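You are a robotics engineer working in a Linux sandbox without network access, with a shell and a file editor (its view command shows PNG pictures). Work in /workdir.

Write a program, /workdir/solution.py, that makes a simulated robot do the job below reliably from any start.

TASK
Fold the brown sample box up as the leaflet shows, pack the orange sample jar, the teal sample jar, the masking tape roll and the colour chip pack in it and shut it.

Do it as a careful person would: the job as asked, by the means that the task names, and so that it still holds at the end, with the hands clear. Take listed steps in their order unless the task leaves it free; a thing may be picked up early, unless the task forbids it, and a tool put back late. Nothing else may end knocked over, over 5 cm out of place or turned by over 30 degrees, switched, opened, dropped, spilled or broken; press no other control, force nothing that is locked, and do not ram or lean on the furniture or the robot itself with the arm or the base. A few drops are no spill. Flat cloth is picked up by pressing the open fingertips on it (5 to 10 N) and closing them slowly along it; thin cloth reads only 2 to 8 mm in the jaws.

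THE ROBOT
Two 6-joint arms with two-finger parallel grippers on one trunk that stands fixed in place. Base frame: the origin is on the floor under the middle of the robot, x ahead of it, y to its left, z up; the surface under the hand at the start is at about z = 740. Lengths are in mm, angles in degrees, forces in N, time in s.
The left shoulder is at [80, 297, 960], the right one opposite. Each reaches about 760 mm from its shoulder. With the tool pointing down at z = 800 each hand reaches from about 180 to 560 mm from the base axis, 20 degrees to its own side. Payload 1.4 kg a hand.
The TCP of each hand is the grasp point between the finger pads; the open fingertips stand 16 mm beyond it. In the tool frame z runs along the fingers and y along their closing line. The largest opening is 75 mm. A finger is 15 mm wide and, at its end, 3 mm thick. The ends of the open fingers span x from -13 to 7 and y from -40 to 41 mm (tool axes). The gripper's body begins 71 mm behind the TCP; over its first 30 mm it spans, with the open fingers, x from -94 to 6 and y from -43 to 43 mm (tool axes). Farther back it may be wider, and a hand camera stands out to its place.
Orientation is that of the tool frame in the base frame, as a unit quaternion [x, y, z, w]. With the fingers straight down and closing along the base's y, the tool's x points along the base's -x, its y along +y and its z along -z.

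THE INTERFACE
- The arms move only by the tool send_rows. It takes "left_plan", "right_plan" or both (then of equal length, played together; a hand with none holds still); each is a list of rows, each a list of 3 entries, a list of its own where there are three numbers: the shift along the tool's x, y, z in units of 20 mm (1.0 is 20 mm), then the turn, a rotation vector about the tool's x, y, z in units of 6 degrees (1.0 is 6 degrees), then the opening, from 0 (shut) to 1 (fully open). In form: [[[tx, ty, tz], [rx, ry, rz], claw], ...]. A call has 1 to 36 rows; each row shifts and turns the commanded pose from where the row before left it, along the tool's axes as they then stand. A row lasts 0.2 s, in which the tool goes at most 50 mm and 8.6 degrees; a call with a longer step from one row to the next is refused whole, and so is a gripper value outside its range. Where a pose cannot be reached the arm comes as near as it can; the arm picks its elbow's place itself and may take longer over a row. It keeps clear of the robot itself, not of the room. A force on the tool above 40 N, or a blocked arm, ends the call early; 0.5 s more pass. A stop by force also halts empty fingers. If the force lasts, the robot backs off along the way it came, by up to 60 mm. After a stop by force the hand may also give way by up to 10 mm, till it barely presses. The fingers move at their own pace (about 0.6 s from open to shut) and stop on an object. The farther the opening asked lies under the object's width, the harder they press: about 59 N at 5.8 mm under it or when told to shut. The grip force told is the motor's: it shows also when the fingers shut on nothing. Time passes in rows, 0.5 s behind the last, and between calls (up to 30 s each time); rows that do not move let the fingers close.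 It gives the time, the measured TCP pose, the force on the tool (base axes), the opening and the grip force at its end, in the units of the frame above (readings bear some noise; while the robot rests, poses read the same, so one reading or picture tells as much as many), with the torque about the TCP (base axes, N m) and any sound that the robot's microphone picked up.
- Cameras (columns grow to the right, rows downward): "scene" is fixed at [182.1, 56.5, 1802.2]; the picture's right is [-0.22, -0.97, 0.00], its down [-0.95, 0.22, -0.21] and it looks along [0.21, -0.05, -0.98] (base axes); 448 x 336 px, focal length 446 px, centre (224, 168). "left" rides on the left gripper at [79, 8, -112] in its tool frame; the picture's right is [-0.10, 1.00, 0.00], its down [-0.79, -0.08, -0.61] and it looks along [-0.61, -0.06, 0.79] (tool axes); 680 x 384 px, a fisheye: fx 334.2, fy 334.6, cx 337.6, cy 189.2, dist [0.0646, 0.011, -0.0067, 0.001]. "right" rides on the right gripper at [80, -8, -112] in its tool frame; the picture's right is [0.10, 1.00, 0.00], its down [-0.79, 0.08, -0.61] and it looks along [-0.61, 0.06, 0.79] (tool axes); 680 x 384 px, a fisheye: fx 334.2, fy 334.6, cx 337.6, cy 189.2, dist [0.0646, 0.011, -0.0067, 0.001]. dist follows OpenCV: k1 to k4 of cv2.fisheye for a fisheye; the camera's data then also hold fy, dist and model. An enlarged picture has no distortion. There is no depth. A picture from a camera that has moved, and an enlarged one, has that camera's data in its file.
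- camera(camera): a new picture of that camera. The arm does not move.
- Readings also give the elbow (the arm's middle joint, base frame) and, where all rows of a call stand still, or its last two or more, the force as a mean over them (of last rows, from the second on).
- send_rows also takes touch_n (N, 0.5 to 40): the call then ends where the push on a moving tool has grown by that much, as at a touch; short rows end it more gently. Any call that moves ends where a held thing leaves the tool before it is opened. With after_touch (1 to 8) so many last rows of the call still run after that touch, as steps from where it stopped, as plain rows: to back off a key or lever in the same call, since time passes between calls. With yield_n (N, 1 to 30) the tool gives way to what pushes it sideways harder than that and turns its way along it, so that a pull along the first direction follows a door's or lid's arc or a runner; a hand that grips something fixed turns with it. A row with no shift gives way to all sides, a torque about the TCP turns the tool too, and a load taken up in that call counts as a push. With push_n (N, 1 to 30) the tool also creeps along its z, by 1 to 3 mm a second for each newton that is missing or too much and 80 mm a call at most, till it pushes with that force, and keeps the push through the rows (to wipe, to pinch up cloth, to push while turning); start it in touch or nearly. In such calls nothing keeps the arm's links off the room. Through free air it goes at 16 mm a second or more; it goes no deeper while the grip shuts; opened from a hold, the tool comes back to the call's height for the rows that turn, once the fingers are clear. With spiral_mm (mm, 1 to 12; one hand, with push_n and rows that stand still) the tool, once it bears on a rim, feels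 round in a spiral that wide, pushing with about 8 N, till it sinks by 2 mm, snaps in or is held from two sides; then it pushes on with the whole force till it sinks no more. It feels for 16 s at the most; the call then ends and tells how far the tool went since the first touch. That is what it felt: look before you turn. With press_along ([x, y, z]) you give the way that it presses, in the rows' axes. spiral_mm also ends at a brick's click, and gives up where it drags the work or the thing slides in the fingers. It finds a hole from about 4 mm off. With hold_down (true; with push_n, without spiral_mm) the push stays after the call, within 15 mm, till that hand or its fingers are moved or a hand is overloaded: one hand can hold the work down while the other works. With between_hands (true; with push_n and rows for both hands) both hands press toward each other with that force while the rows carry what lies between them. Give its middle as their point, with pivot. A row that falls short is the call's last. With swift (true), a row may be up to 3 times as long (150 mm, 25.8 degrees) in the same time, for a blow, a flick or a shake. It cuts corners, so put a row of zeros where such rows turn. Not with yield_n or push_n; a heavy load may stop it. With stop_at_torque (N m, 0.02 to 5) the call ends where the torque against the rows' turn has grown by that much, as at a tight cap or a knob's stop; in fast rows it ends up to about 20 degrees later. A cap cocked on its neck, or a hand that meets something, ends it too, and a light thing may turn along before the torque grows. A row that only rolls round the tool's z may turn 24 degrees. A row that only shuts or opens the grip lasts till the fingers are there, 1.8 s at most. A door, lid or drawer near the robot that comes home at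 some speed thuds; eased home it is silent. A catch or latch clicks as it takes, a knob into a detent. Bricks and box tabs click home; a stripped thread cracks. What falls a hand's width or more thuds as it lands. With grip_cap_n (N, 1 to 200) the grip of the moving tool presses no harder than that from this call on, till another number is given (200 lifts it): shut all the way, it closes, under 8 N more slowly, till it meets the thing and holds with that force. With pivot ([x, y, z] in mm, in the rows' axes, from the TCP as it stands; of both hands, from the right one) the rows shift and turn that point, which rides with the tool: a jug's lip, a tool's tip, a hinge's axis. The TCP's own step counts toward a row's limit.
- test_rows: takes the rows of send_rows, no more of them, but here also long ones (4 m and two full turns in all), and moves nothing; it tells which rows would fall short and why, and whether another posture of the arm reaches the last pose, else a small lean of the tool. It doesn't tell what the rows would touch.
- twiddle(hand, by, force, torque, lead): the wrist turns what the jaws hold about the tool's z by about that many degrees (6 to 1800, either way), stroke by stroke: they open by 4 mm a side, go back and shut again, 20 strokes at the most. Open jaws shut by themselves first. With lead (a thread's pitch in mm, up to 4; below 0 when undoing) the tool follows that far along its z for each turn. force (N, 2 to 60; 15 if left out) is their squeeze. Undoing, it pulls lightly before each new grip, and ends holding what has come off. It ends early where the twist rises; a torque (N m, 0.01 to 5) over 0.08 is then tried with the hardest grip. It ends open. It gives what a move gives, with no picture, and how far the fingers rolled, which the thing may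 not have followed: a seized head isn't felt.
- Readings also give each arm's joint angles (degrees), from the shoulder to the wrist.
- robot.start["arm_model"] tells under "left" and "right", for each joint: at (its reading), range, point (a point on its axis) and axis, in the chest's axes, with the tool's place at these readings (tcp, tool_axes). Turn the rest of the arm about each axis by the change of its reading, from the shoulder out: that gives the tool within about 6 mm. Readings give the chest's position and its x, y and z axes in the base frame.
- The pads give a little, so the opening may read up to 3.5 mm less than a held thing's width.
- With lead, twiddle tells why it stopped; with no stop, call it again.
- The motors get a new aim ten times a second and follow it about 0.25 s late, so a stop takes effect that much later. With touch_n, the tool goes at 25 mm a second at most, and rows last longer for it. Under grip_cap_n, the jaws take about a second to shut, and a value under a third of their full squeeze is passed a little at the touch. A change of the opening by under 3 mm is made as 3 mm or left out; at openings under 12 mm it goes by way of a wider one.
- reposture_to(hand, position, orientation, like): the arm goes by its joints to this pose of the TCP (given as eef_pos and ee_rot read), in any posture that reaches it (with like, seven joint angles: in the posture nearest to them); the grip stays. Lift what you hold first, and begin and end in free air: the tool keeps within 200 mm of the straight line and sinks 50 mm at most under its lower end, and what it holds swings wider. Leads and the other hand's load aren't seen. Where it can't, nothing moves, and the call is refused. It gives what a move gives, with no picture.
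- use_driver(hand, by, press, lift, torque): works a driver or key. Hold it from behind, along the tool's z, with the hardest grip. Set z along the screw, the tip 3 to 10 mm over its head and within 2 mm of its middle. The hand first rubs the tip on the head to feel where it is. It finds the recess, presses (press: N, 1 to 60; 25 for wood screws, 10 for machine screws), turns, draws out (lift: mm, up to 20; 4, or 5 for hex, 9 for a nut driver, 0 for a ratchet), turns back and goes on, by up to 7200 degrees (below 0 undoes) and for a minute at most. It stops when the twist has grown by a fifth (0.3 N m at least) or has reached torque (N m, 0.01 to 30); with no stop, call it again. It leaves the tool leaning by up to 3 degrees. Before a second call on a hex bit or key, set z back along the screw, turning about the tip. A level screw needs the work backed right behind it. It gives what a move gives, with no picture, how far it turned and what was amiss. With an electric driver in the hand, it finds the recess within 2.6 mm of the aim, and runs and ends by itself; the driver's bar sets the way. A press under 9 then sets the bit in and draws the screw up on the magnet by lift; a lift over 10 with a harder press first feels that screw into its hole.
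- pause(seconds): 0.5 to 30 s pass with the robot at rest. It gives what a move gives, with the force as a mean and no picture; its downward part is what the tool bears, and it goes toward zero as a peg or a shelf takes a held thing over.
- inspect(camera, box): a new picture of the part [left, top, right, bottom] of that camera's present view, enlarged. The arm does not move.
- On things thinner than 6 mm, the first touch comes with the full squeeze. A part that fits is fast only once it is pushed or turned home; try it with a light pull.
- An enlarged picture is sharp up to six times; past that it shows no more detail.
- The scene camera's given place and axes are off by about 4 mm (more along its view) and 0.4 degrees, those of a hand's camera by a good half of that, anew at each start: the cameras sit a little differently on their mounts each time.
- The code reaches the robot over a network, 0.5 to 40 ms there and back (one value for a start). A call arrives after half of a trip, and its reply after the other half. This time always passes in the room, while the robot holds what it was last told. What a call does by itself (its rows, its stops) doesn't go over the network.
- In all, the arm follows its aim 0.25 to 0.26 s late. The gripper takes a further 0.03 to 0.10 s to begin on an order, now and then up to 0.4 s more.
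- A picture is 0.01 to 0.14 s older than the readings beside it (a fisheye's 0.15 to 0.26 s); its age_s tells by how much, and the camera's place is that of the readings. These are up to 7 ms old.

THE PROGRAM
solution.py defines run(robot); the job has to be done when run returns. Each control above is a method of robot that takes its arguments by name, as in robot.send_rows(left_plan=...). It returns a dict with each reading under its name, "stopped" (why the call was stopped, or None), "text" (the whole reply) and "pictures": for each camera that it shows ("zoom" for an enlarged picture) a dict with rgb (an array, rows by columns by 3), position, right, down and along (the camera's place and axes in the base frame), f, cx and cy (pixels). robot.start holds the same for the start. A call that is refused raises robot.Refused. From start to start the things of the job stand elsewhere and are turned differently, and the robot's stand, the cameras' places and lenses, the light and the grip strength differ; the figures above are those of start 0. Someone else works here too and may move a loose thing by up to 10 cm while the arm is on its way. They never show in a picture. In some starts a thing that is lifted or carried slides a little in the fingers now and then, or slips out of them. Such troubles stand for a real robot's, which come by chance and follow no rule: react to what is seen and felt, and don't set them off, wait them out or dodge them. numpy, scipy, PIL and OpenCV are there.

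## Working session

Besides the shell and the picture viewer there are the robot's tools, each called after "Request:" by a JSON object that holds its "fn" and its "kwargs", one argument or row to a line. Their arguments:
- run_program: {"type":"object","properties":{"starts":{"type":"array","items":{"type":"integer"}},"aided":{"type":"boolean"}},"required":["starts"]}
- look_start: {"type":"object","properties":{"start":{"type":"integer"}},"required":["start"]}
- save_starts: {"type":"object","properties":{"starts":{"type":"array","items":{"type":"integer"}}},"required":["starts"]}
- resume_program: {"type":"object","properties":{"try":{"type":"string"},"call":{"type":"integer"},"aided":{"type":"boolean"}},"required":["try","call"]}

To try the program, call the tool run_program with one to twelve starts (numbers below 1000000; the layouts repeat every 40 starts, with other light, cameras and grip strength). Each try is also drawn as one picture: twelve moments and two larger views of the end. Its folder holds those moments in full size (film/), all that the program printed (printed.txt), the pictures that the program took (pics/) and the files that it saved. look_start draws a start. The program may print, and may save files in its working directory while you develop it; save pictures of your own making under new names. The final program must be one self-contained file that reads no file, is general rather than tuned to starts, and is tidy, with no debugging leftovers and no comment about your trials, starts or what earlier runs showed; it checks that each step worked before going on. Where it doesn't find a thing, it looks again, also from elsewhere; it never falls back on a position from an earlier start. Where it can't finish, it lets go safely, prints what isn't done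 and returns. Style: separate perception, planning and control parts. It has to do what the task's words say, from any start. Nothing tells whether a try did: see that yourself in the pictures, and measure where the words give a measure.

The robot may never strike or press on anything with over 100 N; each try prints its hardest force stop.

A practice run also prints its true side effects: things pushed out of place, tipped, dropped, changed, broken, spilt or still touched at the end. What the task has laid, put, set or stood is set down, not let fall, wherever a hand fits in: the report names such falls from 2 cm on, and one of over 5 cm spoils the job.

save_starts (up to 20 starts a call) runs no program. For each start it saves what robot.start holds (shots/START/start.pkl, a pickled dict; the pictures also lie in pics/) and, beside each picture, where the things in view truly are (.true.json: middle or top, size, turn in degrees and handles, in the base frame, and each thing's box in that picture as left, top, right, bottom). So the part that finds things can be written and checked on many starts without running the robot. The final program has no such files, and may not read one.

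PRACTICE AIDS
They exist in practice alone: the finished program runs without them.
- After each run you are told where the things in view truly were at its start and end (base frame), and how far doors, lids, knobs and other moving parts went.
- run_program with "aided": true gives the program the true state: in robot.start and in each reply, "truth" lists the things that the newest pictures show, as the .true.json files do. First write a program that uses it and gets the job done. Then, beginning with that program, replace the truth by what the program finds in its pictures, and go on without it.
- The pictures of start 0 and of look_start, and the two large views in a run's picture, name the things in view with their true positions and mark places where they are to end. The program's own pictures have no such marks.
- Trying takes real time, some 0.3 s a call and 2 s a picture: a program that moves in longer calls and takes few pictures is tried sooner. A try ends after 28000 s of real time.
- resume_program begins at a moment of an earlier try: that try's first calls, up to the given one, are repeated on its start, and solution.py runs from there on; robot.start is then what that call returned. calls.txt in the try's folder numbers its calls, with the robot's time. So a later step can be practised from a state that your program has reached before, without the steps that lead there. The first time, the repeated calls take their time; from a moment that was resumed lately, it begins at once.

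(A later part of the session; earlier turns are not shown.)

```bash
cd /workdir && ls -la . src exp tools && cat b.sh && wc -l src/*.py
```

```text
.:
total 100
drwxr-xr-x 11 agent agent  4096 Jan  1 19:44 .
drwxr-xr-x 22 root  root   4096 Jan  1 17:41 ..
drwxr-xr-x  2 agent agent  4096 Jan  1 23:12 __pycache__
-rwxr-xr-x  1 agent agent   156 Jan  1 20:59 b.sh
-rwxr-xr-x  1 agent agent   110 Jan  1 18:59 build.sh
drwxr-xr-x  2 agent agent  4096 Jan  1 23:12 exp
drwxr-xr-x  2 agent agent  4096 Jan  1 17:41 pics
drwxr-xr-x 48 agent agent  4096 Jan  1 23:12 runs
drwxr-xr-x 42 agent agent  4096 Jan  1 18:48 shots
-rw-r--r--  1 agent agent 37200 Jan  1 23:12 solution.py
drwxr-xr-x  2 agent agent  4096 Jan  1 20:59 src
drwxr-xr-x  3 agent agent  4096 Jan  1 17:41 start0
drwxr-xr-x  2 agent agent  4096 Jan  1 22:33 tmp
drwxr-xr-x  2 agent agent  4096 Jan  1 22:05 tools

exp:
total 188
drwxr-xr-x  2 agent agent  4096 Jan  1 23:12 .
drwxr-xr-x 11 agent agent  4096 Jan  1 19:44 ..
-rw-r--r--  1 agent agent  1385 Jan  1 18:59 e1.py
-rw-r--r--  1 agent agent   329 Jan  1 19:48 e10.py
-rw-r--r--  1 agent agent   385 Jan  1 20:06 e11.py
-rw-r--r--  1 agent agent   387 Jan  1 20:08 e12.py
-rw-r--r--  1 agent agent   318 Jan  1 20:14 e13.py
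-rw-r--r--  1 agent agent   230 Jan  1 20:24 e14.py
-rw-r--r--  1 agent agent   845 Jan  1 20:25 e15.py
-rw-r--r--  1 agent agent  1074 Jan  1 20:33 e16.py
-rw-r--r--  1 agent agent   229 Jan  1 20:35 e17.py
-rw-r--r--  1 agent agent  1382 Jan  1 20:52 e18.py
-rw-r--r--  1 agent agent   519 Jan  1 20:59 e19.py
-rw-r--r--  1 agent agent  1642 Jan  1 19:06 e2.py
-rw-r--r--  1 agent agent   632 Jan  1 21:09 e20.py
-rw-r--r--  1 agent agent   588 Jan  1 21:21 e21.py
-rw-r--r--  1 agent agent   689 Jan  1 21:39 e22.py
-rw-r--r--  1 agent agent   234 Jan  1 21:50 e23.py
-rw-r--r--  1 agent agent  2556 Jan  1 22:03 e24.py
-rw-r--r--  1 agent agent   765 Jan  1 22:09 e25.py
-rw-r--r--  1 agent agent  1275 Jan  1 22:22 e26.py
-rw-r--r--  1 agent agent  1229 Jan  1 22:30 e27.py
-rw-r--r--  1 agent agent   180 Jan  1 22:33 e28.py
-rw-r--r--  1 agent agent  2268 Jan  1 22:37 e29.py
-rw-r--r--  1 agent agent  2014 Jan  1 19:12 e3.py
-rw-r--r--  1 agent agent   443 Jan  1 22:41 e30.py
-rw-r--r--  1 agent agent   656 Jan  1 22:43 e31.py
-rw-r--r--  1 agent agent   769 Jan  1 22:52 e32.py
-rw-r--r--  1 agent agent   191 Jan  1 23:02 e33.py
-rw-r--r--  1 agent agent  1223 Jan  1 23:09 e34.py
-rw-r--r--  1 agent agent  2162 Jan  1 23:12 e35.py
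-rw-r--r--  1 agent agent  1145 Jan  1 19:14 e4.py
-rw-r--r--  1 agent agent  1183 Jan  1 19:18 e5.py
-rw-r--r--  1 agent agent   990 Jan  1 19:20 e6.py
-rw-r--r--  1 agent agent  1395 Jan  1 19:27 e7.py
-rw-r--r--  1 agent agent   769 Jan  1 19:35 e8.py
-rw-r--r--  1 agent agent   563 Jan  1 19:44 e9.py
-rw-r--r--  1 agent agent  2697 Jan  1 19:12 flatfit.py
-rw-r--r--  1 agent agent  1954 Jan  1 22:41 front.py
-rw-r--r--  1 agent agent  1077 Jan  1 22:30 hoist.py
-rw-r--r--  1 agent agent  1637 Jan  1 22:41 over.py
-rw-r--r--  1 agent agent   842 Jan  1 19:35 pinch.py
-rw-r--r--  1 agent agent 10317 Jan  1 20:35 pinch2.py
-rw-r--r--  1 agent agent   900 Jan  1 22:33 press.py
-rw-r--r--  1 agent agent  2537 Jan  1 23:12 turn.py

src:
total 56
drwxr-xr-x  2 agent agent  4096 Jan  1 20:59 .
drwxr-xr-x 11 agent agent  4096 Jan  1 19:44 ..
-rw-r--r--  1 agent agent  2858 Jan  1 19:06 ctl0.py
-rw-r--r--  1 agent agent  6019 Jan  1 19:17 ctl1.py
-rw-r--r--  1 agent agent  6980 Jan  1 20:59 ctl2.py
-rw-r--r--  1 agent agent  3520 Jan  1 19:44 dev.py
-rw-r--r--  1 agent agent  1200 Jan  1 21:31 dev2.py
-rw-r--r--  1 agent agent  3713 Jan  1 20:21 kin.py
-rw-r--r--  1 agent agent  3764 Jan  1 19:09 model.py
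-rw-r--r--  1 agent agent 11370 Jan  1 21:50 skills.py

tools:
total 68
drwxr-xr-x  2 agent agent 4096 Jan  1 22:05 .
drwxr-xr-x 11 agent agent 4096 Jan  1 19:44 ..
-rw-r--r--  1 agent agent 3484 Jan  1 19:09 cal1.py
-rw-r--r--  1 agent agent 2138 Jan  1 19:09 cal2.py
-rw-r--r--  1 agent agent 1608 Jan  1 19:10 cal3.py
-rw-r--r--  1 agent agent  641 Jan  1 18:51 cat.py
-rw-r--r--  1 agent agent 1905 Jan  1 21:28 clear.py
-rw-r--r--  1 agent agent 1447 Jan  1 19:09 dev.py
-rw-r--r--  1 agent agent  623 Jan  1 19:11 kp.py
-rw-r--r--  1 agent agent  898 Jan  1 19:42 kp2.py
-rw-r--r--  1 agent agent  565 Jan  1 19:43 kp3.py
-rw-r--r--  1 agent agent  770 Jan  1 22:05 layouts.py
-rw-r--r--  1 agent agent  956 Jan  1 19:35 reach.py
-rw-r--r--  1 agent agent 1245 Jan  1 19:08 rect.py
-rw-r--r--  1 agent agent  543 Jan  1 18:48 sheet.py
-rw-r--r--  1 agent agent  366 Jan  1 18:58 tk.py
-rw-r--r--  1 agent agent  852 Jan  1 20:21 tops.py
#!/bin/bash
cd /workdir; cat src/kin.py src/model.py src/ctl2.py src/skills.py src/dev.py src/dev2.py "$@" > solution.py; python3 -m py_compile solution.py
   70 src/ctl0.py
  133 src/ctl1.py
  164 src/ctl2.py
   61 src/dev.py
   20 src/dev2.py
  115 src/kin.py
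   85 src/model.py
  243 src/skills.py
  891 total
```

```bash
cd /workdir && cat src/kin.py src/model.py src/ctl2.py
```

```text
import re

import numpy as np
import cv2
from scipy import ndimage
from scipy.optimize import least_squares
from scipy.spatial.transform import Rotation

X, Y, Z = np.eye(3)


def unit(v):
    v = np.asarray(v, float)
    return v / np.linalg.norm(v)


def rot(axis, degrees):
    return cv2.Rodrigues(unit(axis) * np.radians(degrees))[0]


def rotvec(R):
    return Rotation.from_matrix(R).as_rotvec()


def pose(p=(0, 0, 0), R=None):
    T = np.eye(4)
    T[:3, 3] = p
    if R is not None:
        T[:3, :3] = R
    return T


def inv(T):
    return pose(-T[:3, :3].T @ T[:3, 3], T[:3, :3].T)


def apply(T, points):
    return np.asarray(points, float) @ T[:3, :3].T + T[:3, 3]


def about(point, axis, degrees):
    R = rot(axis, degrees)
    return pose(point - R @ point, R)


def axes(z, x):
    """Tool orientation whose fingers point along z and whose camera side faces x."""
    z = unit(z)
    x = unit(np.asarray(x, float) - np.dot(x, z) * z)
    return np.column_stack([x, np.cross(z, x), z])


def blend(A, B, s):
    R = A[:3, :3] @ Rotation.from_rotvec(s * rotvec(A[:3, :3].T @ B[:3, :3])).as_matrix()
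    return pose((1 - s) * A[:3, 3] + s * B[:3, 3], R)


def gap(A, B):
    return np.linalg.norm(A[:3, 3] - B[:3, 3]), np.degrees(np.linalg.norm(rotvec(A[:3, :3].T @ B[:3, :3])))


LIMITS = np.array([[-148, 173], [-88, 118], [2, 175], [-88, 88], [2, 178], [-118, 118]], float)
SIDE = {'left': 1, 'right': -1}


def joints(hand, T):
    """Elbow-up joint angles for a tool pose and their least margin (degrees; negative: out of reach)."""
    s = SIDE[hand]
    R = T[:3, :3]
    w = T[:3, 3] - 166.3 * R[:, 2] - 44 * R[:, 0] - [60, 300 * s, 960]
    yaw = np.arctan2(w[1], w[0])
    c, n = np.cos(yaw), np.sin(yaw)
    Rl = np.array([[c, n, 0], [-n, c, 0], [0, 0, 1]]) @ R
    z = Rl[:, 2]
    pitch = np.arctan2(z[0], z[2]) % (2 * np.pi)
    swing = np.arccos(np.clip(-s * z[1], -1, 1))
    e = np.array([np.cos(pitch), 0, -np.sin(pitch)])
    roll = s * np.arctan2(Rl[:, 1] @ e, Rl[:, 0] @ e)
    r, h = np.hypot(w[0], w[1]) - 20 - 74 * np.sin(pitch), w[2] - 74 * np.cos(pitch)
    a, b, crank = 264.0, np.hypot(60, 245), np.arctan2(60, 245)
    d = np.hypot(r, h)
    bend = np.arccos(np.clip((d * d - a * a - b * b) / (2 * a * b), -1, 1))
    shoulder = np.arctan2(r, h) - np.arctan2(b * np.sin(bend), a + b * np.cos(bend))
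    elbow = bend + crank
    q = np.degrees([-s * yaw, shoulder, elbow, pitch - shoulder - elbow, swing, roll])
    margin = min((q - LIMITS[:, 0]).min(), (LIMITS[:, 1] - q).min(), (a + b - d) / 2)
    return q, margin


def linkage(hand, q):
    """Tool pose for six joint angles, with a point on each joint's axis and that axis."""
    s = SIDE[hand]
    rest = np.array([[60, 300 * s, 960], [80, 300 * s, 960], [80, 300 * s, 1224], [20, 300 * s, 1469],
                     [20, 300 * s, 1543], [20, 300 * s, 1543]], float)
    T, points, directions = np.eye(4), [], []
    for point, axis, angle in zip(rest, (-s * Z, Y, Y, Y, -s * X, Y), q):
        points.append(apply(T, point))
        directions.append(T[:3, :3] @ axis)
        T = T @ about(point, axis, angle)
    return T @ pose([64, 133.7 * s, 1543], axes(-s * Y, X)), np.array(points), np.array(directions)


def chain(hand, q):
    return linkage(hand, q)[0]


def joint_torques(hand, q, wrench):
    """Torques (N m) with which the tool exerts a force (N) and a moment about the TCP (N mm)."""
    T, points, directions = linkage(hand, q)
    return ((np.cross(T[:3, 3] - points, wrench[:3]) + wrench[3:]) * directions).sum(1) / 1000


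def nudge(x):
    """Small pose from three shifts (mm) and three turns (degrees)."""
    return pose(x[:3], cv2.Rodrigues(np.radians(np.array(x[3:6], float)))[0])


TABLE = 740.0
CARD = 3.0


def mirrored(half):
    return half + [(-u, v) for u, v in half[::-1]]


def build_panels():
    """name -> (parent, point on the crease, crease axis, outline) in the flat blank's frame."""
    panels = {
        'base': (None, None, None, mirrored([(91.5, -86.6), (91.5, 86.6)])),
        'front': ('base', (0, 86.6), X, mirrored([(91.5, 86.6), (93.3, 93), (93.3, 139.6)])),
        'top': ('front', (0, 139.6), X, mirrored([(89.3, 139.6), (89.0, 146.4)])),
        'inner': ('top', (0, 146.4), X, mirrored([(89.0, 146.4), (86.2, 198.2)])),
        'back': ('base', (0, -86.6), -X, mirrored([(91.8, -139.3), (91.8, -86.6)])),
        'lid': ('back', (0, -139.3), -X, mirrored([(88, -302.5), (88, -139.3)])),
        'flap': ('lid', (0, -302.5), -X, mirrored([(70.8, -348.2), (82.5, -302.5)])),
    }
    wing = [(87.1, -296.3), (132.2, -279.3), (132.2, -197), (124, -179.7), (114.8, -164.3), (105.8, -154.5),
            (96.7, -148.3), (87.1, -146.7)]
    ear = [(95.2, 83.3), (143.3, 83.3), (143.3, 123.5), (133.4, 143.6), (95.2, 143.6)]
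    for name, s in (('far', 1), ('near', -1)):
        side = [(91.5, -84), (145, -84), (145, 84), (91.5, 84)]
        panels[name] = ('base', (91.5 * s, 0), -s * Y, [(s * u, v) for u, v in side][::s])
        panels[name + ' wing'] = ('lid', (87.1 * s, 0), -s * Y, [(s * u, v) for u, v in wing][::s])
        for end, t in (('front', 1), ('back', -1)):
            panels[f'{name} {end} ear'] = (name, (0, 83.3 * t), t * X, [(s * u, t * v) for u, v in ear][::s * t])
    return panels


PANELS = build_panels()


def panel_poses(B, angles):
    """Pose of each panel (flat frame, z = 0 in the middle of the card) for a box pose and crease angles."""
    poses = {}
    for name, (parent, point, axis, _) in PANELS.items():
        poses[name] = B if parent is None else poses[parent] @ about(np.array([*point, 0.0]), axis, angles.get(name, 0))
    return poses


def box_pose(x, y, turn):
    return pose([x, y, TABLE + CARD / 2], rot(Z, turn))


class View:
    """A picture with its camera."""

    def __init__(self, picture):
        self.rgb = picture['rgb']
        self.T = pose(picture['position'], Rotation.from_matrix(
            np.column_stack([picture['right'], picture['down'], picture['along']])).as_matrix())
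        self.f = np.array([picture['f'], picture.get('fy', picture['f'])])
        self.c = np.array([picture['cx'], picture['cy']]) - 0.5
        self.dist = picture.get('dist') if picture.get('model') == 'fisheye' else None

    def project(self, points, T=None):
        p = apply(inv(self.T if T is None else T), points)
        if self.dist is None:
            return p[..., :2] / np.maximum(p[..., 2:], 1e-3) * self.f + self.c
        r = np.maximum(np.hypot(p[..., 0], p[..., 1]), 1e-9)
        t = np.minimum(np.arctan2(r, p[..., 2]), 1.6)
        k, t2 = self.dist, t * t
        scale = t * (1 + t2 * (k[0] + t2 * (k[1] + t2 * (k[2] + t2 * k[3])))) / r
        return p[..., :2] * scale[..., None] * self.f + self.c

    def rays(self, pixels):
        m = (np.asarray(pixels, float) - self.c) / self.f
        if self.dist is None:
            d = np.concatenate([m, np.ones_like(m[..., :1])], -1)
        else:
            r = np.maximum(np.hypot(m[..., 0], m[..., 1]), 1e-9)
            k, t = self.dist, r
            for _ in range(8):
                t2 = t * t
                t = r / (1 + t2 * (k[0] + t2 * (k[1] + t2 * (k[2] + t2 * k[3]))))
            d = np.concatenate([m * (np.sin(t) / r)[..., None], np.cos(t)[..., None]], -1)
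        return d / np.linalg.norm(d, axis=-1, keepdims=True) @ self.T[:3, :3].T

    def on_plane(self, pixels, z):
        d = self.rays(pixels)
        return self.T[:3, 3] + d * ((z - self.T[2, 3]) / d[..., 2:])


HANDS = ('left', 'right')
STIFFNESS = np.array([80, 80, 80, 20, 10, 10.0])
FRICTION = np.array([0.2, 1.0, 0.65, 0.55, 0.55, 0.7])
OPEN = 75.0
TIP = 16.0


class Failure(Exception):
    """A step of the job could not be done."""


class Step:
    """A true tool pose, a jaw opening (mm) and the wrench that the tool is to exert there."""

    def __init__(self, T, jaws=None, force=(0, 0, 0), at=None, moment=(0, 0, 0), dwell=0):
        lever = np.zeros(3) if at is None else at - T[:3, 3]
        self.T, self.jaws, self.dwell = T, jaws, dwell
        self.wrench = np.r_[force, np.cross(lever, force) + moment]


class Arm:
    """Turns true tool poses into rows for one soft arm."""

    def __init__(self, name, start):
        self.name, self.offset, self.trim = name, np.zeros(6), np.zeros(6)
        self.update(start)
        self.mount = inv(self.read) @ View(start['pictures'][name]).T
        self.jaws = min(self.width, OPEN)
        self.resync()

    def update(self, reply):
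        get = lambda key: reply[f'{self.name}_{key}']
        self.read = pose(get('eef_pos'), Rotation.from_quat(get('ee_rot')).as_matrix())
        self.width, self.grip, self.force = get('width'), get('finger_force'), np.array(get('ft_force'))

    def resync(self):
        self.aim, self.goal, self.trim = self.read, Step(self.at), np.zeros(6)

    @property
    def at(self):
        return chain(self.name, joints(self.name, self.read)[0] + self.offset)

    def command(self, q, wrench):
        give = np.degrees(joint_torques(self.name, q, wrench) / STIFFNESS)
        return chain(self.name, q - self.offset + self.trim + give)

    def plan(self, steps, stride, turn, lead):
        aims, q0 = [], joints(self.name, self.goal.T)[0]
        for step in steps:
            step = step if isinstance(step, Step) else Step(step)
            self.jaws = self.jaws if step.jaws is None else float(np.clip(step.jaws, 0, OPEN))
            far, angle = gap(self.goal.T, step.T)
            push = np.linalg.norm(step.wrench[:3] - self.goal.wrench[:3])
            count = int(np.ceil(max(far / stride, angle / turn, push / 5, 0.1)))
            for s in np.arange(1, count + 1) / count:
                q, margin = joints(self.name, blend(self.goal.T, step.T, s))
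                if margin < 0:
                    raise Failure(f'the {self.name} arm cannot reach {step.T[:3, 3].round()} {q.round()}')
                self.trim = np.clip(self.trim + 2 * (q - q0), -lead * FRICTION, lead * FRICTION)
                aims.append((self.command(q, (1 - s) * self.goal.wrench + s * step.wrench), self.jaws))
                q0 = q
            aims += aims[-1:] * step.dwell
            self.goal = step
        return aims

    def correction(self):
        """Aims that overcome the friction which keeps the joints short of the goal."""
        q = joints(self.name, self.goal.T)[0]
        error = q - joints(self.name, self.at)[0]
        held = joints(self.name, self.aim)[0] - joints(self.name, self.read)[0]
        way = np.sign(error)
        self.trim = np.where(abs(error) > 0.08, way * np.maximum(0.85 * FRICTION, way * held), 0.5 * held)
        return [(self.command(q, self.goal.wrench), self.jaws)] * 2

    def rows(self, aims):
        """Up to a call's worth of rows, each with the index of the aim that it heads for."""
        rows, last = [], self.aim
        for index, (T, jaws) in enumerate(aims):
            far, angle = gap(last, T)
            count, first = int(np.ceil(max(far / 48, angle / 8.3, 0.1))), last
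            for s in np.arange(1, count + 1) / count:
                aim = blend(first, T, s)
                D, last = inv(last) @ aim, aim
                row = [(D[:3, 3] / 20).tolist(), (np.degrees(rotvec(D[:3, :3])) / 6).tolist(), jaws / OPEN]
                rows.append((row, aim, index + (s == 1)))
        return rows[:36]


class Rig:
    """Both arms and the cameras."""

    def __init__(self, robot):
        self.robot = robot
        self.arms = {name: Arm(name, robot.start) for name in HANDS}
        self.scene = View(robot.start['pictures']['scene'])

    def call(self, control, **arguments):
        reply = getattr(self.robot, control)(**arguments)
        if 'left_eef_pos' in reply:
            for arm in self.arms.values():
                arm.update(reply)
        return reply

    def send(self, arm, aims, **options):
        """False if the arm was stopped on the way; a change in what the jaws hold does not count."""
        while aims:
            rows, targets, done = zip(*arm.rows(aims))
            reply = self.call('send_rows', **{arm.name + '_plan': list(rows)}, **options)
            if 'held thing left' in (reply['stopped'] or ''):
                row = re.search(r'stopped in row (\d+)', reply['text'])
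                arm.aim = arm.read
                aims = aims[min(done[int(row[1]) - 1 if row else -1], len(aims) - 1):]
            elif reply['stopped'] or 'out of reach' in reply['text']:
                arm.resync()
                return False
            else:
                arm.aim, aims = targets[-1], aims[done[-1]:]
        return True

    def jaws(self, arm, width, **options):
        arm.jaws = float(width)
        return self.send(arm, [(arm.aim, arm.jaws)], **options)

    def move(self, arm, steps, stride=25, turn=5, lead=1.0, **options):
        return self.send(arm, arm.plan(steps, stride, turn, lead), **options)

    def travel(self, arm, T, jaws=None):
        """Like move, but the wrist turns the way that its joint allows."""
        A = arm.goal.T
        q0, q1 = joints(arm.name, A)[0], joints(arm.name, T)[0]
        count = int(max(np.abs(q1 - q0).max() / 15, 1)) + 1
        steps = []
        for s in np.arange(1, count + 1) / count:
            P = chain(arm.name, (1 - s) * q0 + s * q1)
            P[2, 3] = max(P[2, 3], (1 - s) * A[2, 3] + s * T[2, 3])
            steps.append(Step(P, jaws))
        return self.move(arm, steps, stride=40, turn=8)

    def settle(self, arm, tolerance=1.0, tries=4):
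        for _ in range(tries):
            if gap(arm.at, arm.goal.T)[0] < tolerance or not self.send(arm, arm.correction()):
                break

    def look(self, camera):
        return View(self.call('camera', camera=camera)['pictures'][camera])

    def zoom(self, point, half):
        centre = self.scene.project(point)
        size = np.array(self.scene.rgb.shape[1::-1])
        reach = np.minimum(half * self.scene.f[0] / np.linalg.norm(self.scene.T[:3, 3] - point), size[0] / 2)
        reach = reach * size / size[0]
        centre = np.clip(centre, reach, size - reach)
        box = np.r_[centre - reach, centre + reach].tolist()
        return View(self.call('inspect', camera='scene', box=box)['pictures']['zoom'])


DOWN = axes(-Z, -X)


def tip_pose(tip, R, y=0.0):
    """Tool pose that puts a fingertip, y along the closing line from the middle, at a point."""
    return pose(np.asarray(tip, float) - R @ np.array([0, y, TIP]), R)
```

```bash
cd /workdir && cat src/skills.py src/dev.py src/dev2.py
```

```text
class Box:
    """Where the blank lies and how far each crease is folded."""

    def __init__(self, B):
        self.B, self.angles = B, dict.fromkeys(PANELS, 0.0)

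    def at(self, u, v, z=0.0):
        return apply(self.B, [u, v, z])

    def poses(self, **changes):
        return panel_poses(self.B, {**self.angles, **changes})

    def crease(self, name, along=0.0):
        parent, point, axis, _ = PANELS[name]
        P = self.poses()[parent]
        return apply(P, np.array([*point, 0.0]) + along * np.abs(axis)), P[:3, :3] @ axis


def margin(hand, steps):
    return min(joints(hand, step.T if isinstance(step, Step) else step)[1] for step in steps)


def eased(hand, T, room=3):
    """The pose, leant away from the shoulder about the fingertips as far as reaching it takes."""
    tip = apply(T, [0, 0, TIP])
    across = np.cross(tip - [60, 300 * SIDE[hand], 0], Z)
    for lean in range(0, 50, 2):
        leant = about(tip, across, lean) @ T
        if joints(hand, leant)[1] > room:
            return leant
    return T


class Section:
    """Finger poses in a cut across a level crease: a runs inward from it, roll leans the hand inward."""

    def __init__(self, box, name, length, along, camera, pitch=0):
        self.c, self.k = box.crease(name, along)
        self.n, self.length = np.cross(self.k, Z), length
        self.R = rot(self.n, pitch) @ axes(-Z, camera * self.k)
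        self.inner = np.sign(self.R[:, 1] @ self.n)

    def spot(self, a, z=0.0):
        return self.c + a * self.n + (CARD / 2 + z) * Z

    def hand(self, tip, roll, width):
        return tip_pose(tip, rot(self.k, roll) @ self.R, self.inner * width / 2)

    def outer(self, tip, roll, width):
        return self.hand(tip, roll, -width)

    def stand(self, a, roll, width, z=0.0):
        return self.hand(self.spot(a, z), roll, width)

    def on_panel(self, angle, radius, off=0.0):
        R = rot(self.k, angle)
        return self.c + R @ (off * Z - radius * self.n)

    def edge(self, angle):
        return self.length * np.cos(np.radians(angle)), self.length * np.sin(np.radians(angle))


class Folder:
    def __init__(self, rig, box):
        self.rig, self.box, self.arm = rig, box, rig.arms['right']

    def hover(self, T, jaws, clear=90, arm=None):
        """Goes over a pose by way of free air."""
        arm, top = arm or self.arm, TABLE + TIP + clear
        lifted = lambda A: eased(arm.name, pose([*A[:2, 3], max(A[2, 3], top)], A[:3, :3]))
        self.rig.move(arm, [lifted(arm.goal.T)])
        self.rig.travel(arm, lifted(T), jaws)
        self.rig.move(arm, [eased(arm.name, T, 1)])
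        self.rig.settle(arm, 1.5)

    def seat(self, cut, angle, press=20):
        """Straddles a low panel, one fingertip in its crease and one at its edge, and takes it."""
        rig, arm, lean = self.rig, self.arm, -2.5
        wide = min(OPEN, cut.edge(angle)[0] + 15)
        self.hover(cut.stand(7, lean, wide, cut.edge(angle)[1] + 12), wide)
        rig.move(arm, [cut.stand(7, lean, wide, 3)], stride=12)
        rig.settle(arm, 1.2)
        at = cut.spot(-8 if angle < 4 else 3)
        rig.move(arm, [Step(cut.stand(7, lean, wide), None, -press * Z, at, dwell=1)], lead=0)
        width = cut.edge(angle - lean)[0] - 4.5
        rig.move(arm, [Step(cut.stand(-2.5, lean, width + 2), None, -press * Z + 2 * cut.n, at)], lead=0)
        rig.jaws(arm, width, grip_cap_n=200)
        self.note('seated', cut)
        return width

    def lever(self, cut, width, roll, press=20, moment=350, tighten=0):
        steps = [Step(cut.stand(-2.5, r, width + 2), width - tighten * (r > 12), -press * Z + 3 * cut.n, cut.spot(-2.5),
                      cut.k * moment * min(1, r / 23)) for r in np.linspace(0, roll, 7)[1:]]
        self.rig.move(self.arm, steps, turn=4, lead=0.7)
        self.note('levered', cut)

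    def lift(self, cut, angle, roll, dwell=4):
        rig, arm = self.rig, self.arm
        width = self.seat(cut, angle)
        self.lever(cut, width, roll, tighten=3.2 * (angle < 8))
        rig.call('pause', seconds=dwell)
        rig.move(arm, [Step(cut.stand(-2.5, 0.7 * roll, width + 16), width + 16, -5 * Z, cut.spot(-2.5), dwell=2),
                       cut.stand(5.5, 0.5 * roll, width + 24, 12), Step(cut.stand(7, 0, OPEN, 50), OPEN)], turn=4)
        self.note('free', cut)

    def stand_up(self, cut, angle, last_roll, roll=25, moment=300):
        rig, arm = self.rig, self.arm
        width = self.seat(cut, angle)
        self.lever(cut, width, roll, press=16, moment=moment)
        depth = cut.edge(angle + 2.5)[1]
        steps = [Step(cut.stand(-2.5, roll, width + 2), width, -4 * Z, cut.spot(-2.5), cut.k * moment)]
        for w in (35, 22, 12, 3):
            turned = roll + np.degrees(np.arctan2(depth, w) + np.arcsin(CARD / np.hypot(w, depth)))
            radius = cut.length - np.sqrt(w * w + depth * depth - CARD ** 2)
            steps.append(Step(cut.hand(cut.on_panel(turned, radius, CARD / 2), roll, w), 0, -3 * Z, cut.c, cut.k * moment))
        steps[-1].dwell = 3
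        rig.move(arm, steps, stride=30)
        self.note('clamped', cut)
        held = lambda r, out=0: cut.hand(cut.on_panel(90 + r, radius + out), r, 0)
        rig.move(arm, [Step(held(r), 0, -4 * Z, cut.c, cut.k * moment) for r in np.linspace(roll, last_roll, 4)[1:]])
        rig.call('pause', seconds=10)
        self.note('over', cut)
        rest = rest_angle(90 + last_roll) - 90
        rig.move(arm, [Step(held(r), 0, -2 * Z, cut.c) for r in np.linspace(last_roll, rest, 5)[1:]])
        rig.jaws(arm, 45)
        rig.move(arm, [eased(arm.name, held(rest, 45))])
        self.note('free', cut)

    def overfold(self, cut, angle, target=139, roll=30, press=22):
        """One fingertip pins the parent while the other pushes the standing panel over toward it."""
        rig, arm = self.rig, self.arm
        a = min(46, 70 - cut.edge(angle)[0])
        self.hover(cut.stand(a, 3, OPEN, cut.length + 5), OPEN)
        rig.move(arm, [cut.stand(a, 3, OPEN, 3)], stride=15)
        rig.settle(arm, 1.5)
        pin = cut.spot(a)
        rig.move(arm, [Step(cut.stand(a, 3, OPEN), None, -press * Z, pin)], lead=0)
        rig.move(arm, [Step(cut.stand(a, r, OPEN), None, -press * Z + 7 * r / roll * cut.n, pin, cut.k * 4 * r)
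                       for r in np.linspace(3, roll, 4)[1:]], turn=4, lead=0.7)
        t = np.radians(target)
        last = (a * np.sin(t) + CARD / 2 * (1 + np.cos(t))) / np.sin(t - np.radians(roll + 2)) - 5
        widths = np.linspace(OPEN, last, int((OPEN - last) / 3.5) + 1)[1:]
        rig.move(arm, [Step(cut.stand(a, roll, w - 4), w, -press * Z + 9 * cut.n, pin, cut.k * 200) for w in widths])
        rig.call('pause', seconds=10)
        self.note('over', cut)
        rig.move(arm, [Step(cut.stand(a, roll, w), w, -press * Z, pin) for w in (40, 50, 62, OPEN)]
                 + [Step(cut.stand(a, 8, OPEN), OPEN, -10 * Z, pin), cut.stand(a, 3, OPEN, 5), cut.stand(a, 3, OPEN, 70)])
        self.note('free', cut)

    def grasp_pose(self, name, point, camera):
        """Hand that comes down the face of a standing panel to take it between the pads."""
        P = self.box.poses()[name]
        normal = P[:3, 2]
        return tip_pose(apply(P, [*point, 0]), axes(-Z + normal * normal[2], camera * np.cross(Z, normal)))

    def carry(self, name, point, B):
        """Takes a standing wall and slides the box to a new pose by it."""
        rig, arm, box = self.rig, self.arm, self.box
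        move = B @ inv(box.B)
        T = max((self.grasp_pose(name, point, camera) for camera in (1, -1)), key=lambda T: margin(arm.name, [T, move @ T]))
        self.hover(T @ pose([0, 0, -45]), 40)
        rig.move(arm, [T])
        rig.settle(arm)
        rig.jaws(arm, 0)
        rig.move(arm, [move @ T], stride=12, turn=3)
        rig.settle(arm)
        rig.jaws(arm, 40)
        rig.move(arm, [move @ T @ pose([0, 0, -45])])
        self.note('carried')

    def turn_ear(self, name, target=138, press=5, moment=90):
        rig, arm, box = self.rig, self.arm, self.box
        outline = np.array(PANELS[name][3])
        su, sv = np.sign(outline.mean(0))
        c, k = box.crease(name, 0)
        start = box.angles[name]
        options = []
        for camera in (1, -1):
            T = self.grasp_pose(name, (su * 124, sv * 120), camera)
            if T[:3, 0] @ (T[:3, 3] - c) > 0:
                T = self.grasp_pose(name, (su * 124, sv * 130), camera)
            angles = np.linspace(start, target, 15)
            fine = np.cumprod([joints(arm.name, about(c, k, a - start) @ T)[1] > 3 for a in angles])
            options.append((fine.sum(), angles[fine.sum() - 1], T))
        _, target, T = max(options, key=lambda option: option[0])
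        held = lambda angle: about(c, k, angle - start) @ T
        self.hover(held(start) @ pose([0, 0, -40]), 36)
        rig.move(arm, [held(start)])
        rig.settle(arm)
        rig.jaws(arm, 0)
        rig.move(arm, [Step(held(a), 0, -press * Z, moment=k * moment) for a in np.linspace(start, target, 18)[1:]], turn=8)
        self.note('turned')
        rig.call('pause', seconds=10)
        rest = rest_angle(target)
        rig.move(arm, [Step(held(a), 0, -press * Z * (a > rest + 5)) for a in np.linspace(target, rest, 6)[1:]], turn=8)
        rig.jaws(arm, 36)
        rig.move(arm, [eased(arm.name, held(rest) @ pose([0, 0, -45]))])
        self.note('free')

    def pin(self, v=-58, lean=10, press=25):
        rig, arm, box = self.rig, self.arm, self.box
        R = box.B[:3, :3] @ rot(X, lean) @ DOWN
        spot = box.at(-20, v, CARD / 2)
        self.hover(tip_pose(spot + 65 * Z, R), 0)
        rig.move(arm, [tip_pose(spot + 3 * Z, R)])
        rig.settle(arm, 1.5)
        rig.move(arm, [Step(tip_pose(spot, R), 0, -press * Z, spot)], lead=0)
        self.note('pinned')

    def roll_over(self, cut):
        rig, arm = self.rig, rig_left(self)
        def step(a, z, roll, width, inward=0, up=0):
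            tip = cut.spot(a, z)
            return Step(cut.hand(tip, roll, width), width, inward * cut.n + up * Z, tip)
        self.hover(step(-130, 40, -45, 0).T, 0, arm=arm)
        rig.move(arm, [step(-130, 7, -45, 0)])
        rig.settle(arm, 1.5)
        self.note('behind', cut, arm=arm)
        def arc(angle):
            t = np.radians(angle)
            radius, force = np.interp(angle, (5, 45), (97, 79)), np.interp(angle, (5, 30, 100), (1, 3, 4.5))
            return step(-radius * np.cos(t), radius * np.sin(t), np.interp(angle, (60, 106), (-45, -35)), 50 * (angle > 65),
                        force * np.sin(t + 0.4), force * np.cos(t + 0.4))
        for group in ([arc(5), arc(15)], [arc(30), arc(45)], [arc(60), arc(75)], [arc(90), arc(106)],
                      [step(30, 71, -25, 48, 4, -6)], [step(35, 60, -15, 44, 3, -9)], [step(35, 45, -5, 39, 3, -11)], [step(34, 28, 0, 36, 3, -12)],
                      [step(33, 13, 0, 35, 3, -10)], [step(22, 12, 0, 24, 2, -6)], [step(10, 12, 0, 12, 1, -5)]):
            rig.move(arm, group, stride=10, turn=4, grip_cap_n=200)
            self.note('roll', cut, arm=arm)
        rig.jaws(arm, 0)
        self.note('squeezed', cut, arm=arm)
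        checkpoint(self)
        rig.jaws(arm, 25)
        self.note('opened', cut, arm=arm)


def rig_left(f):
    return f.rig.arms['left']


def rest_angle(held):
    return 0.68 * (held - 16)

import pickle, glob, sys, copy
np.set_printoptions(precision=1, suppress=True, linewidth=200)
LOG = []; TRUTH = {}; CALLS = [0]
_call = Rig.call
def call(self, control, **a):
    CALLS[0] += 1
    r = _call(self, control, **a)
    for t in r.get('truth', []): TRUTH[t['name'].replace('brown sample box ', '')] = dict(t, call=CALLS[0])
    for line in r['text'].split('\n'):
        if control == 'send_rows' and not line.startswith(('t:', 'left_', 'right_', 'chest', 'left joints', 'right joints', 'stops so far')):
            print('   !!', CALLS[0], line[:200])
    LOG.append(dict(r, n=CALLS[0], control=control, arms={h: copy.deepcopy(a.__dict__) for h, a in self.arms.items()}))
    return r
Rig.call = call
class P(pickle.Pickler):
    def reducer_override(self, o):
        if type(o).__name__ == 'Step': return (np.array, (o.T,))
        return NotImplemented
def dump():
    P(open('log.pkl', 'wb')).dump(LOG)
def show(tag, arm):
    T, A = arm.at, arm.goal.T
    print(CALLS[0], tag, arm.name[0], 'at', T[:3, 3], 'off', T[:3, 3] - A[:3, 3], 'rot', np.degrees(rotvec(T[:3, :3] @ A[:3, :3].T)), 'F', arm.force, 'w', arm.width, arm.grip)
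NAMES = {'right side': 'near', 'left side': 'far', 'front wall': 'front', 'wall top': 'top', 'inner wall': 'inner', 'back wall': 'back', 'lid': 'lid', 'tuck flap': 'flap'}
def myname(n): return NAMES.get(n) or n.replace('right', 'near').replace('left', 'far').replace('lid wing', 'wing').replace('lid ', '')
def true_angles(fresh=False): return {myname(n): t['now'] for n, t in TRUTH.items() if 'now' in t and (not fresh or t['call'] == CALLS[0])}
def true_box():
    b = TRUTH['brown sample box']; return box_pose(*b['centre'][:2], b['yaw'] - 180)
def angles():
    b = TRUTH.get('brown sample box')
    print('   ', {n: a for n, a in true_angles(True).items() if abs(a) > 0.9}, b and (b['centre'], (b['yaw']) % 360 - 180, b['tilt'], 'old' * (b['call'] != CALLS[0])))
def restore_old(robot, run, call):
    L = pickle.load(open(glob.glob(f'/workdir/runs/{run}*')[0] + '/log.pkl', 'rb'))
    class R: start = L[0]
    g = Rig(R); g.robot = robot; CALLS[0] = call
    for h, a in g.arms.items():
        a.update(L[call]['state']); a.offset = L[call]['offset'][h]; a.aim = L[call]['aim'][h]; a.goal = Step(L[call]['goal'][h]); a.trim = L[call]['trim'][h]; a.jaws = 75 * L[call]['claw'][h]
    return g
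def freeze(o):
    if isinstance(o, dict): return {k: freeze(v) for k, v in o.items()}
    if isinstance(o, list): return [freeze(v) for v in o]
    if type(o).__name__ in globals() and hasattr(o, '__dict__') and not isinstance(o, type):
        return ('@', type(o).__name__, id(o), {k: freeze(v) for k, v in o.__dict__.items() if k != 'robot'})
    return o
def thaw(o, robot, seen):
    if isinstance(o, dict): return {k: thaw(v, robot, seen) for k, v in o.items()}
    if isinstance(o, list): return [thaw(v, robot, seen) for v in o]
    if isinstance(o, tuple) and len(o) == 4 and isinstance(o[0], str) and o[0] == '@':
        if o[2] not in seen:
            c = globals()[o[1]]; x = seen[o[2]] = c.__new__(c); x.__dict__.update(thaw(o[3], robot, seen))
            if o[1] == 'Rig': x.robot = robot
        return seen[o[2]]
    return o
def checkpoint(o, tag=''):
    print('CHECKPOINT', CALLS[0], tag)
    pickle.dump((freeze(o), TRUTH), open(f'ck{CALLS[0]}.pkl', 'wb'))
def restore(robot, run, call):
    o, t = pickle.load(open(glob.glob(f'/workdir/runs/{run}*')[0] + f'/ck{call}.pkl', 'rb'))
    TRUTH.update(t); CALLS[0] = call
    return thaw(o, robot, {})

def refresh(self):
    self.rig.zoom(self.box.at(0, -40, 30), 230)
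    self.box.B = true_box(); self.box.angles.update({n: a for n, a in true_angles().items() if n in PANELS})
def note(self, tag, cut=None, arm=None):
    arm = arm or self.arm; A = arm.at; s = ''
    if cut is not None:
        t = apply(A, [0, cut.inner * arm.width / 2, 16]) - cut.spot(0)
        s = 'a %.1f z %.1f roll %.1f' % (t @ cut.n, t[2], np.degrees(np.arctan2(-A[:3, 2] @ cut.n, -A[2, 2])))
    else: s = 'off %s rot %s' % (A[:3, 3] - arm.goal.T[:3, 3], np.degrees(rotvec(A[:3, :3] @ arm.goal.T[:3, :3].T)))
    self.rig.zoom(self.box.at(0, -40, 30), 230)
    old = LAST.copy(); now = true_angles(); LAST.update(now)
    b = TRUTH['brown sample box']
    print(CALLS[0], tag, s, 'w %.1f g %.0f F' % (arm.width, arm.grip), arm.force.round(), {n: a for n, a in now.items() if abs(a - old.get(n, 0)) > 0.6}, b['centre'], b['yaw'] % 360 - 180, b['tilt'] or '', 'old' * (b['call'] != CALLS[0]))
LAST = {}
Folder.refresh = refresh; Folder.note = note
def resume(robot, run, call):
    o = restore(robot, run, call)
    if isinstance(o, Rig): o = Folder(o, Box(true_box()))
    o.refresh(); LAST.update(true_angles()); return o
```

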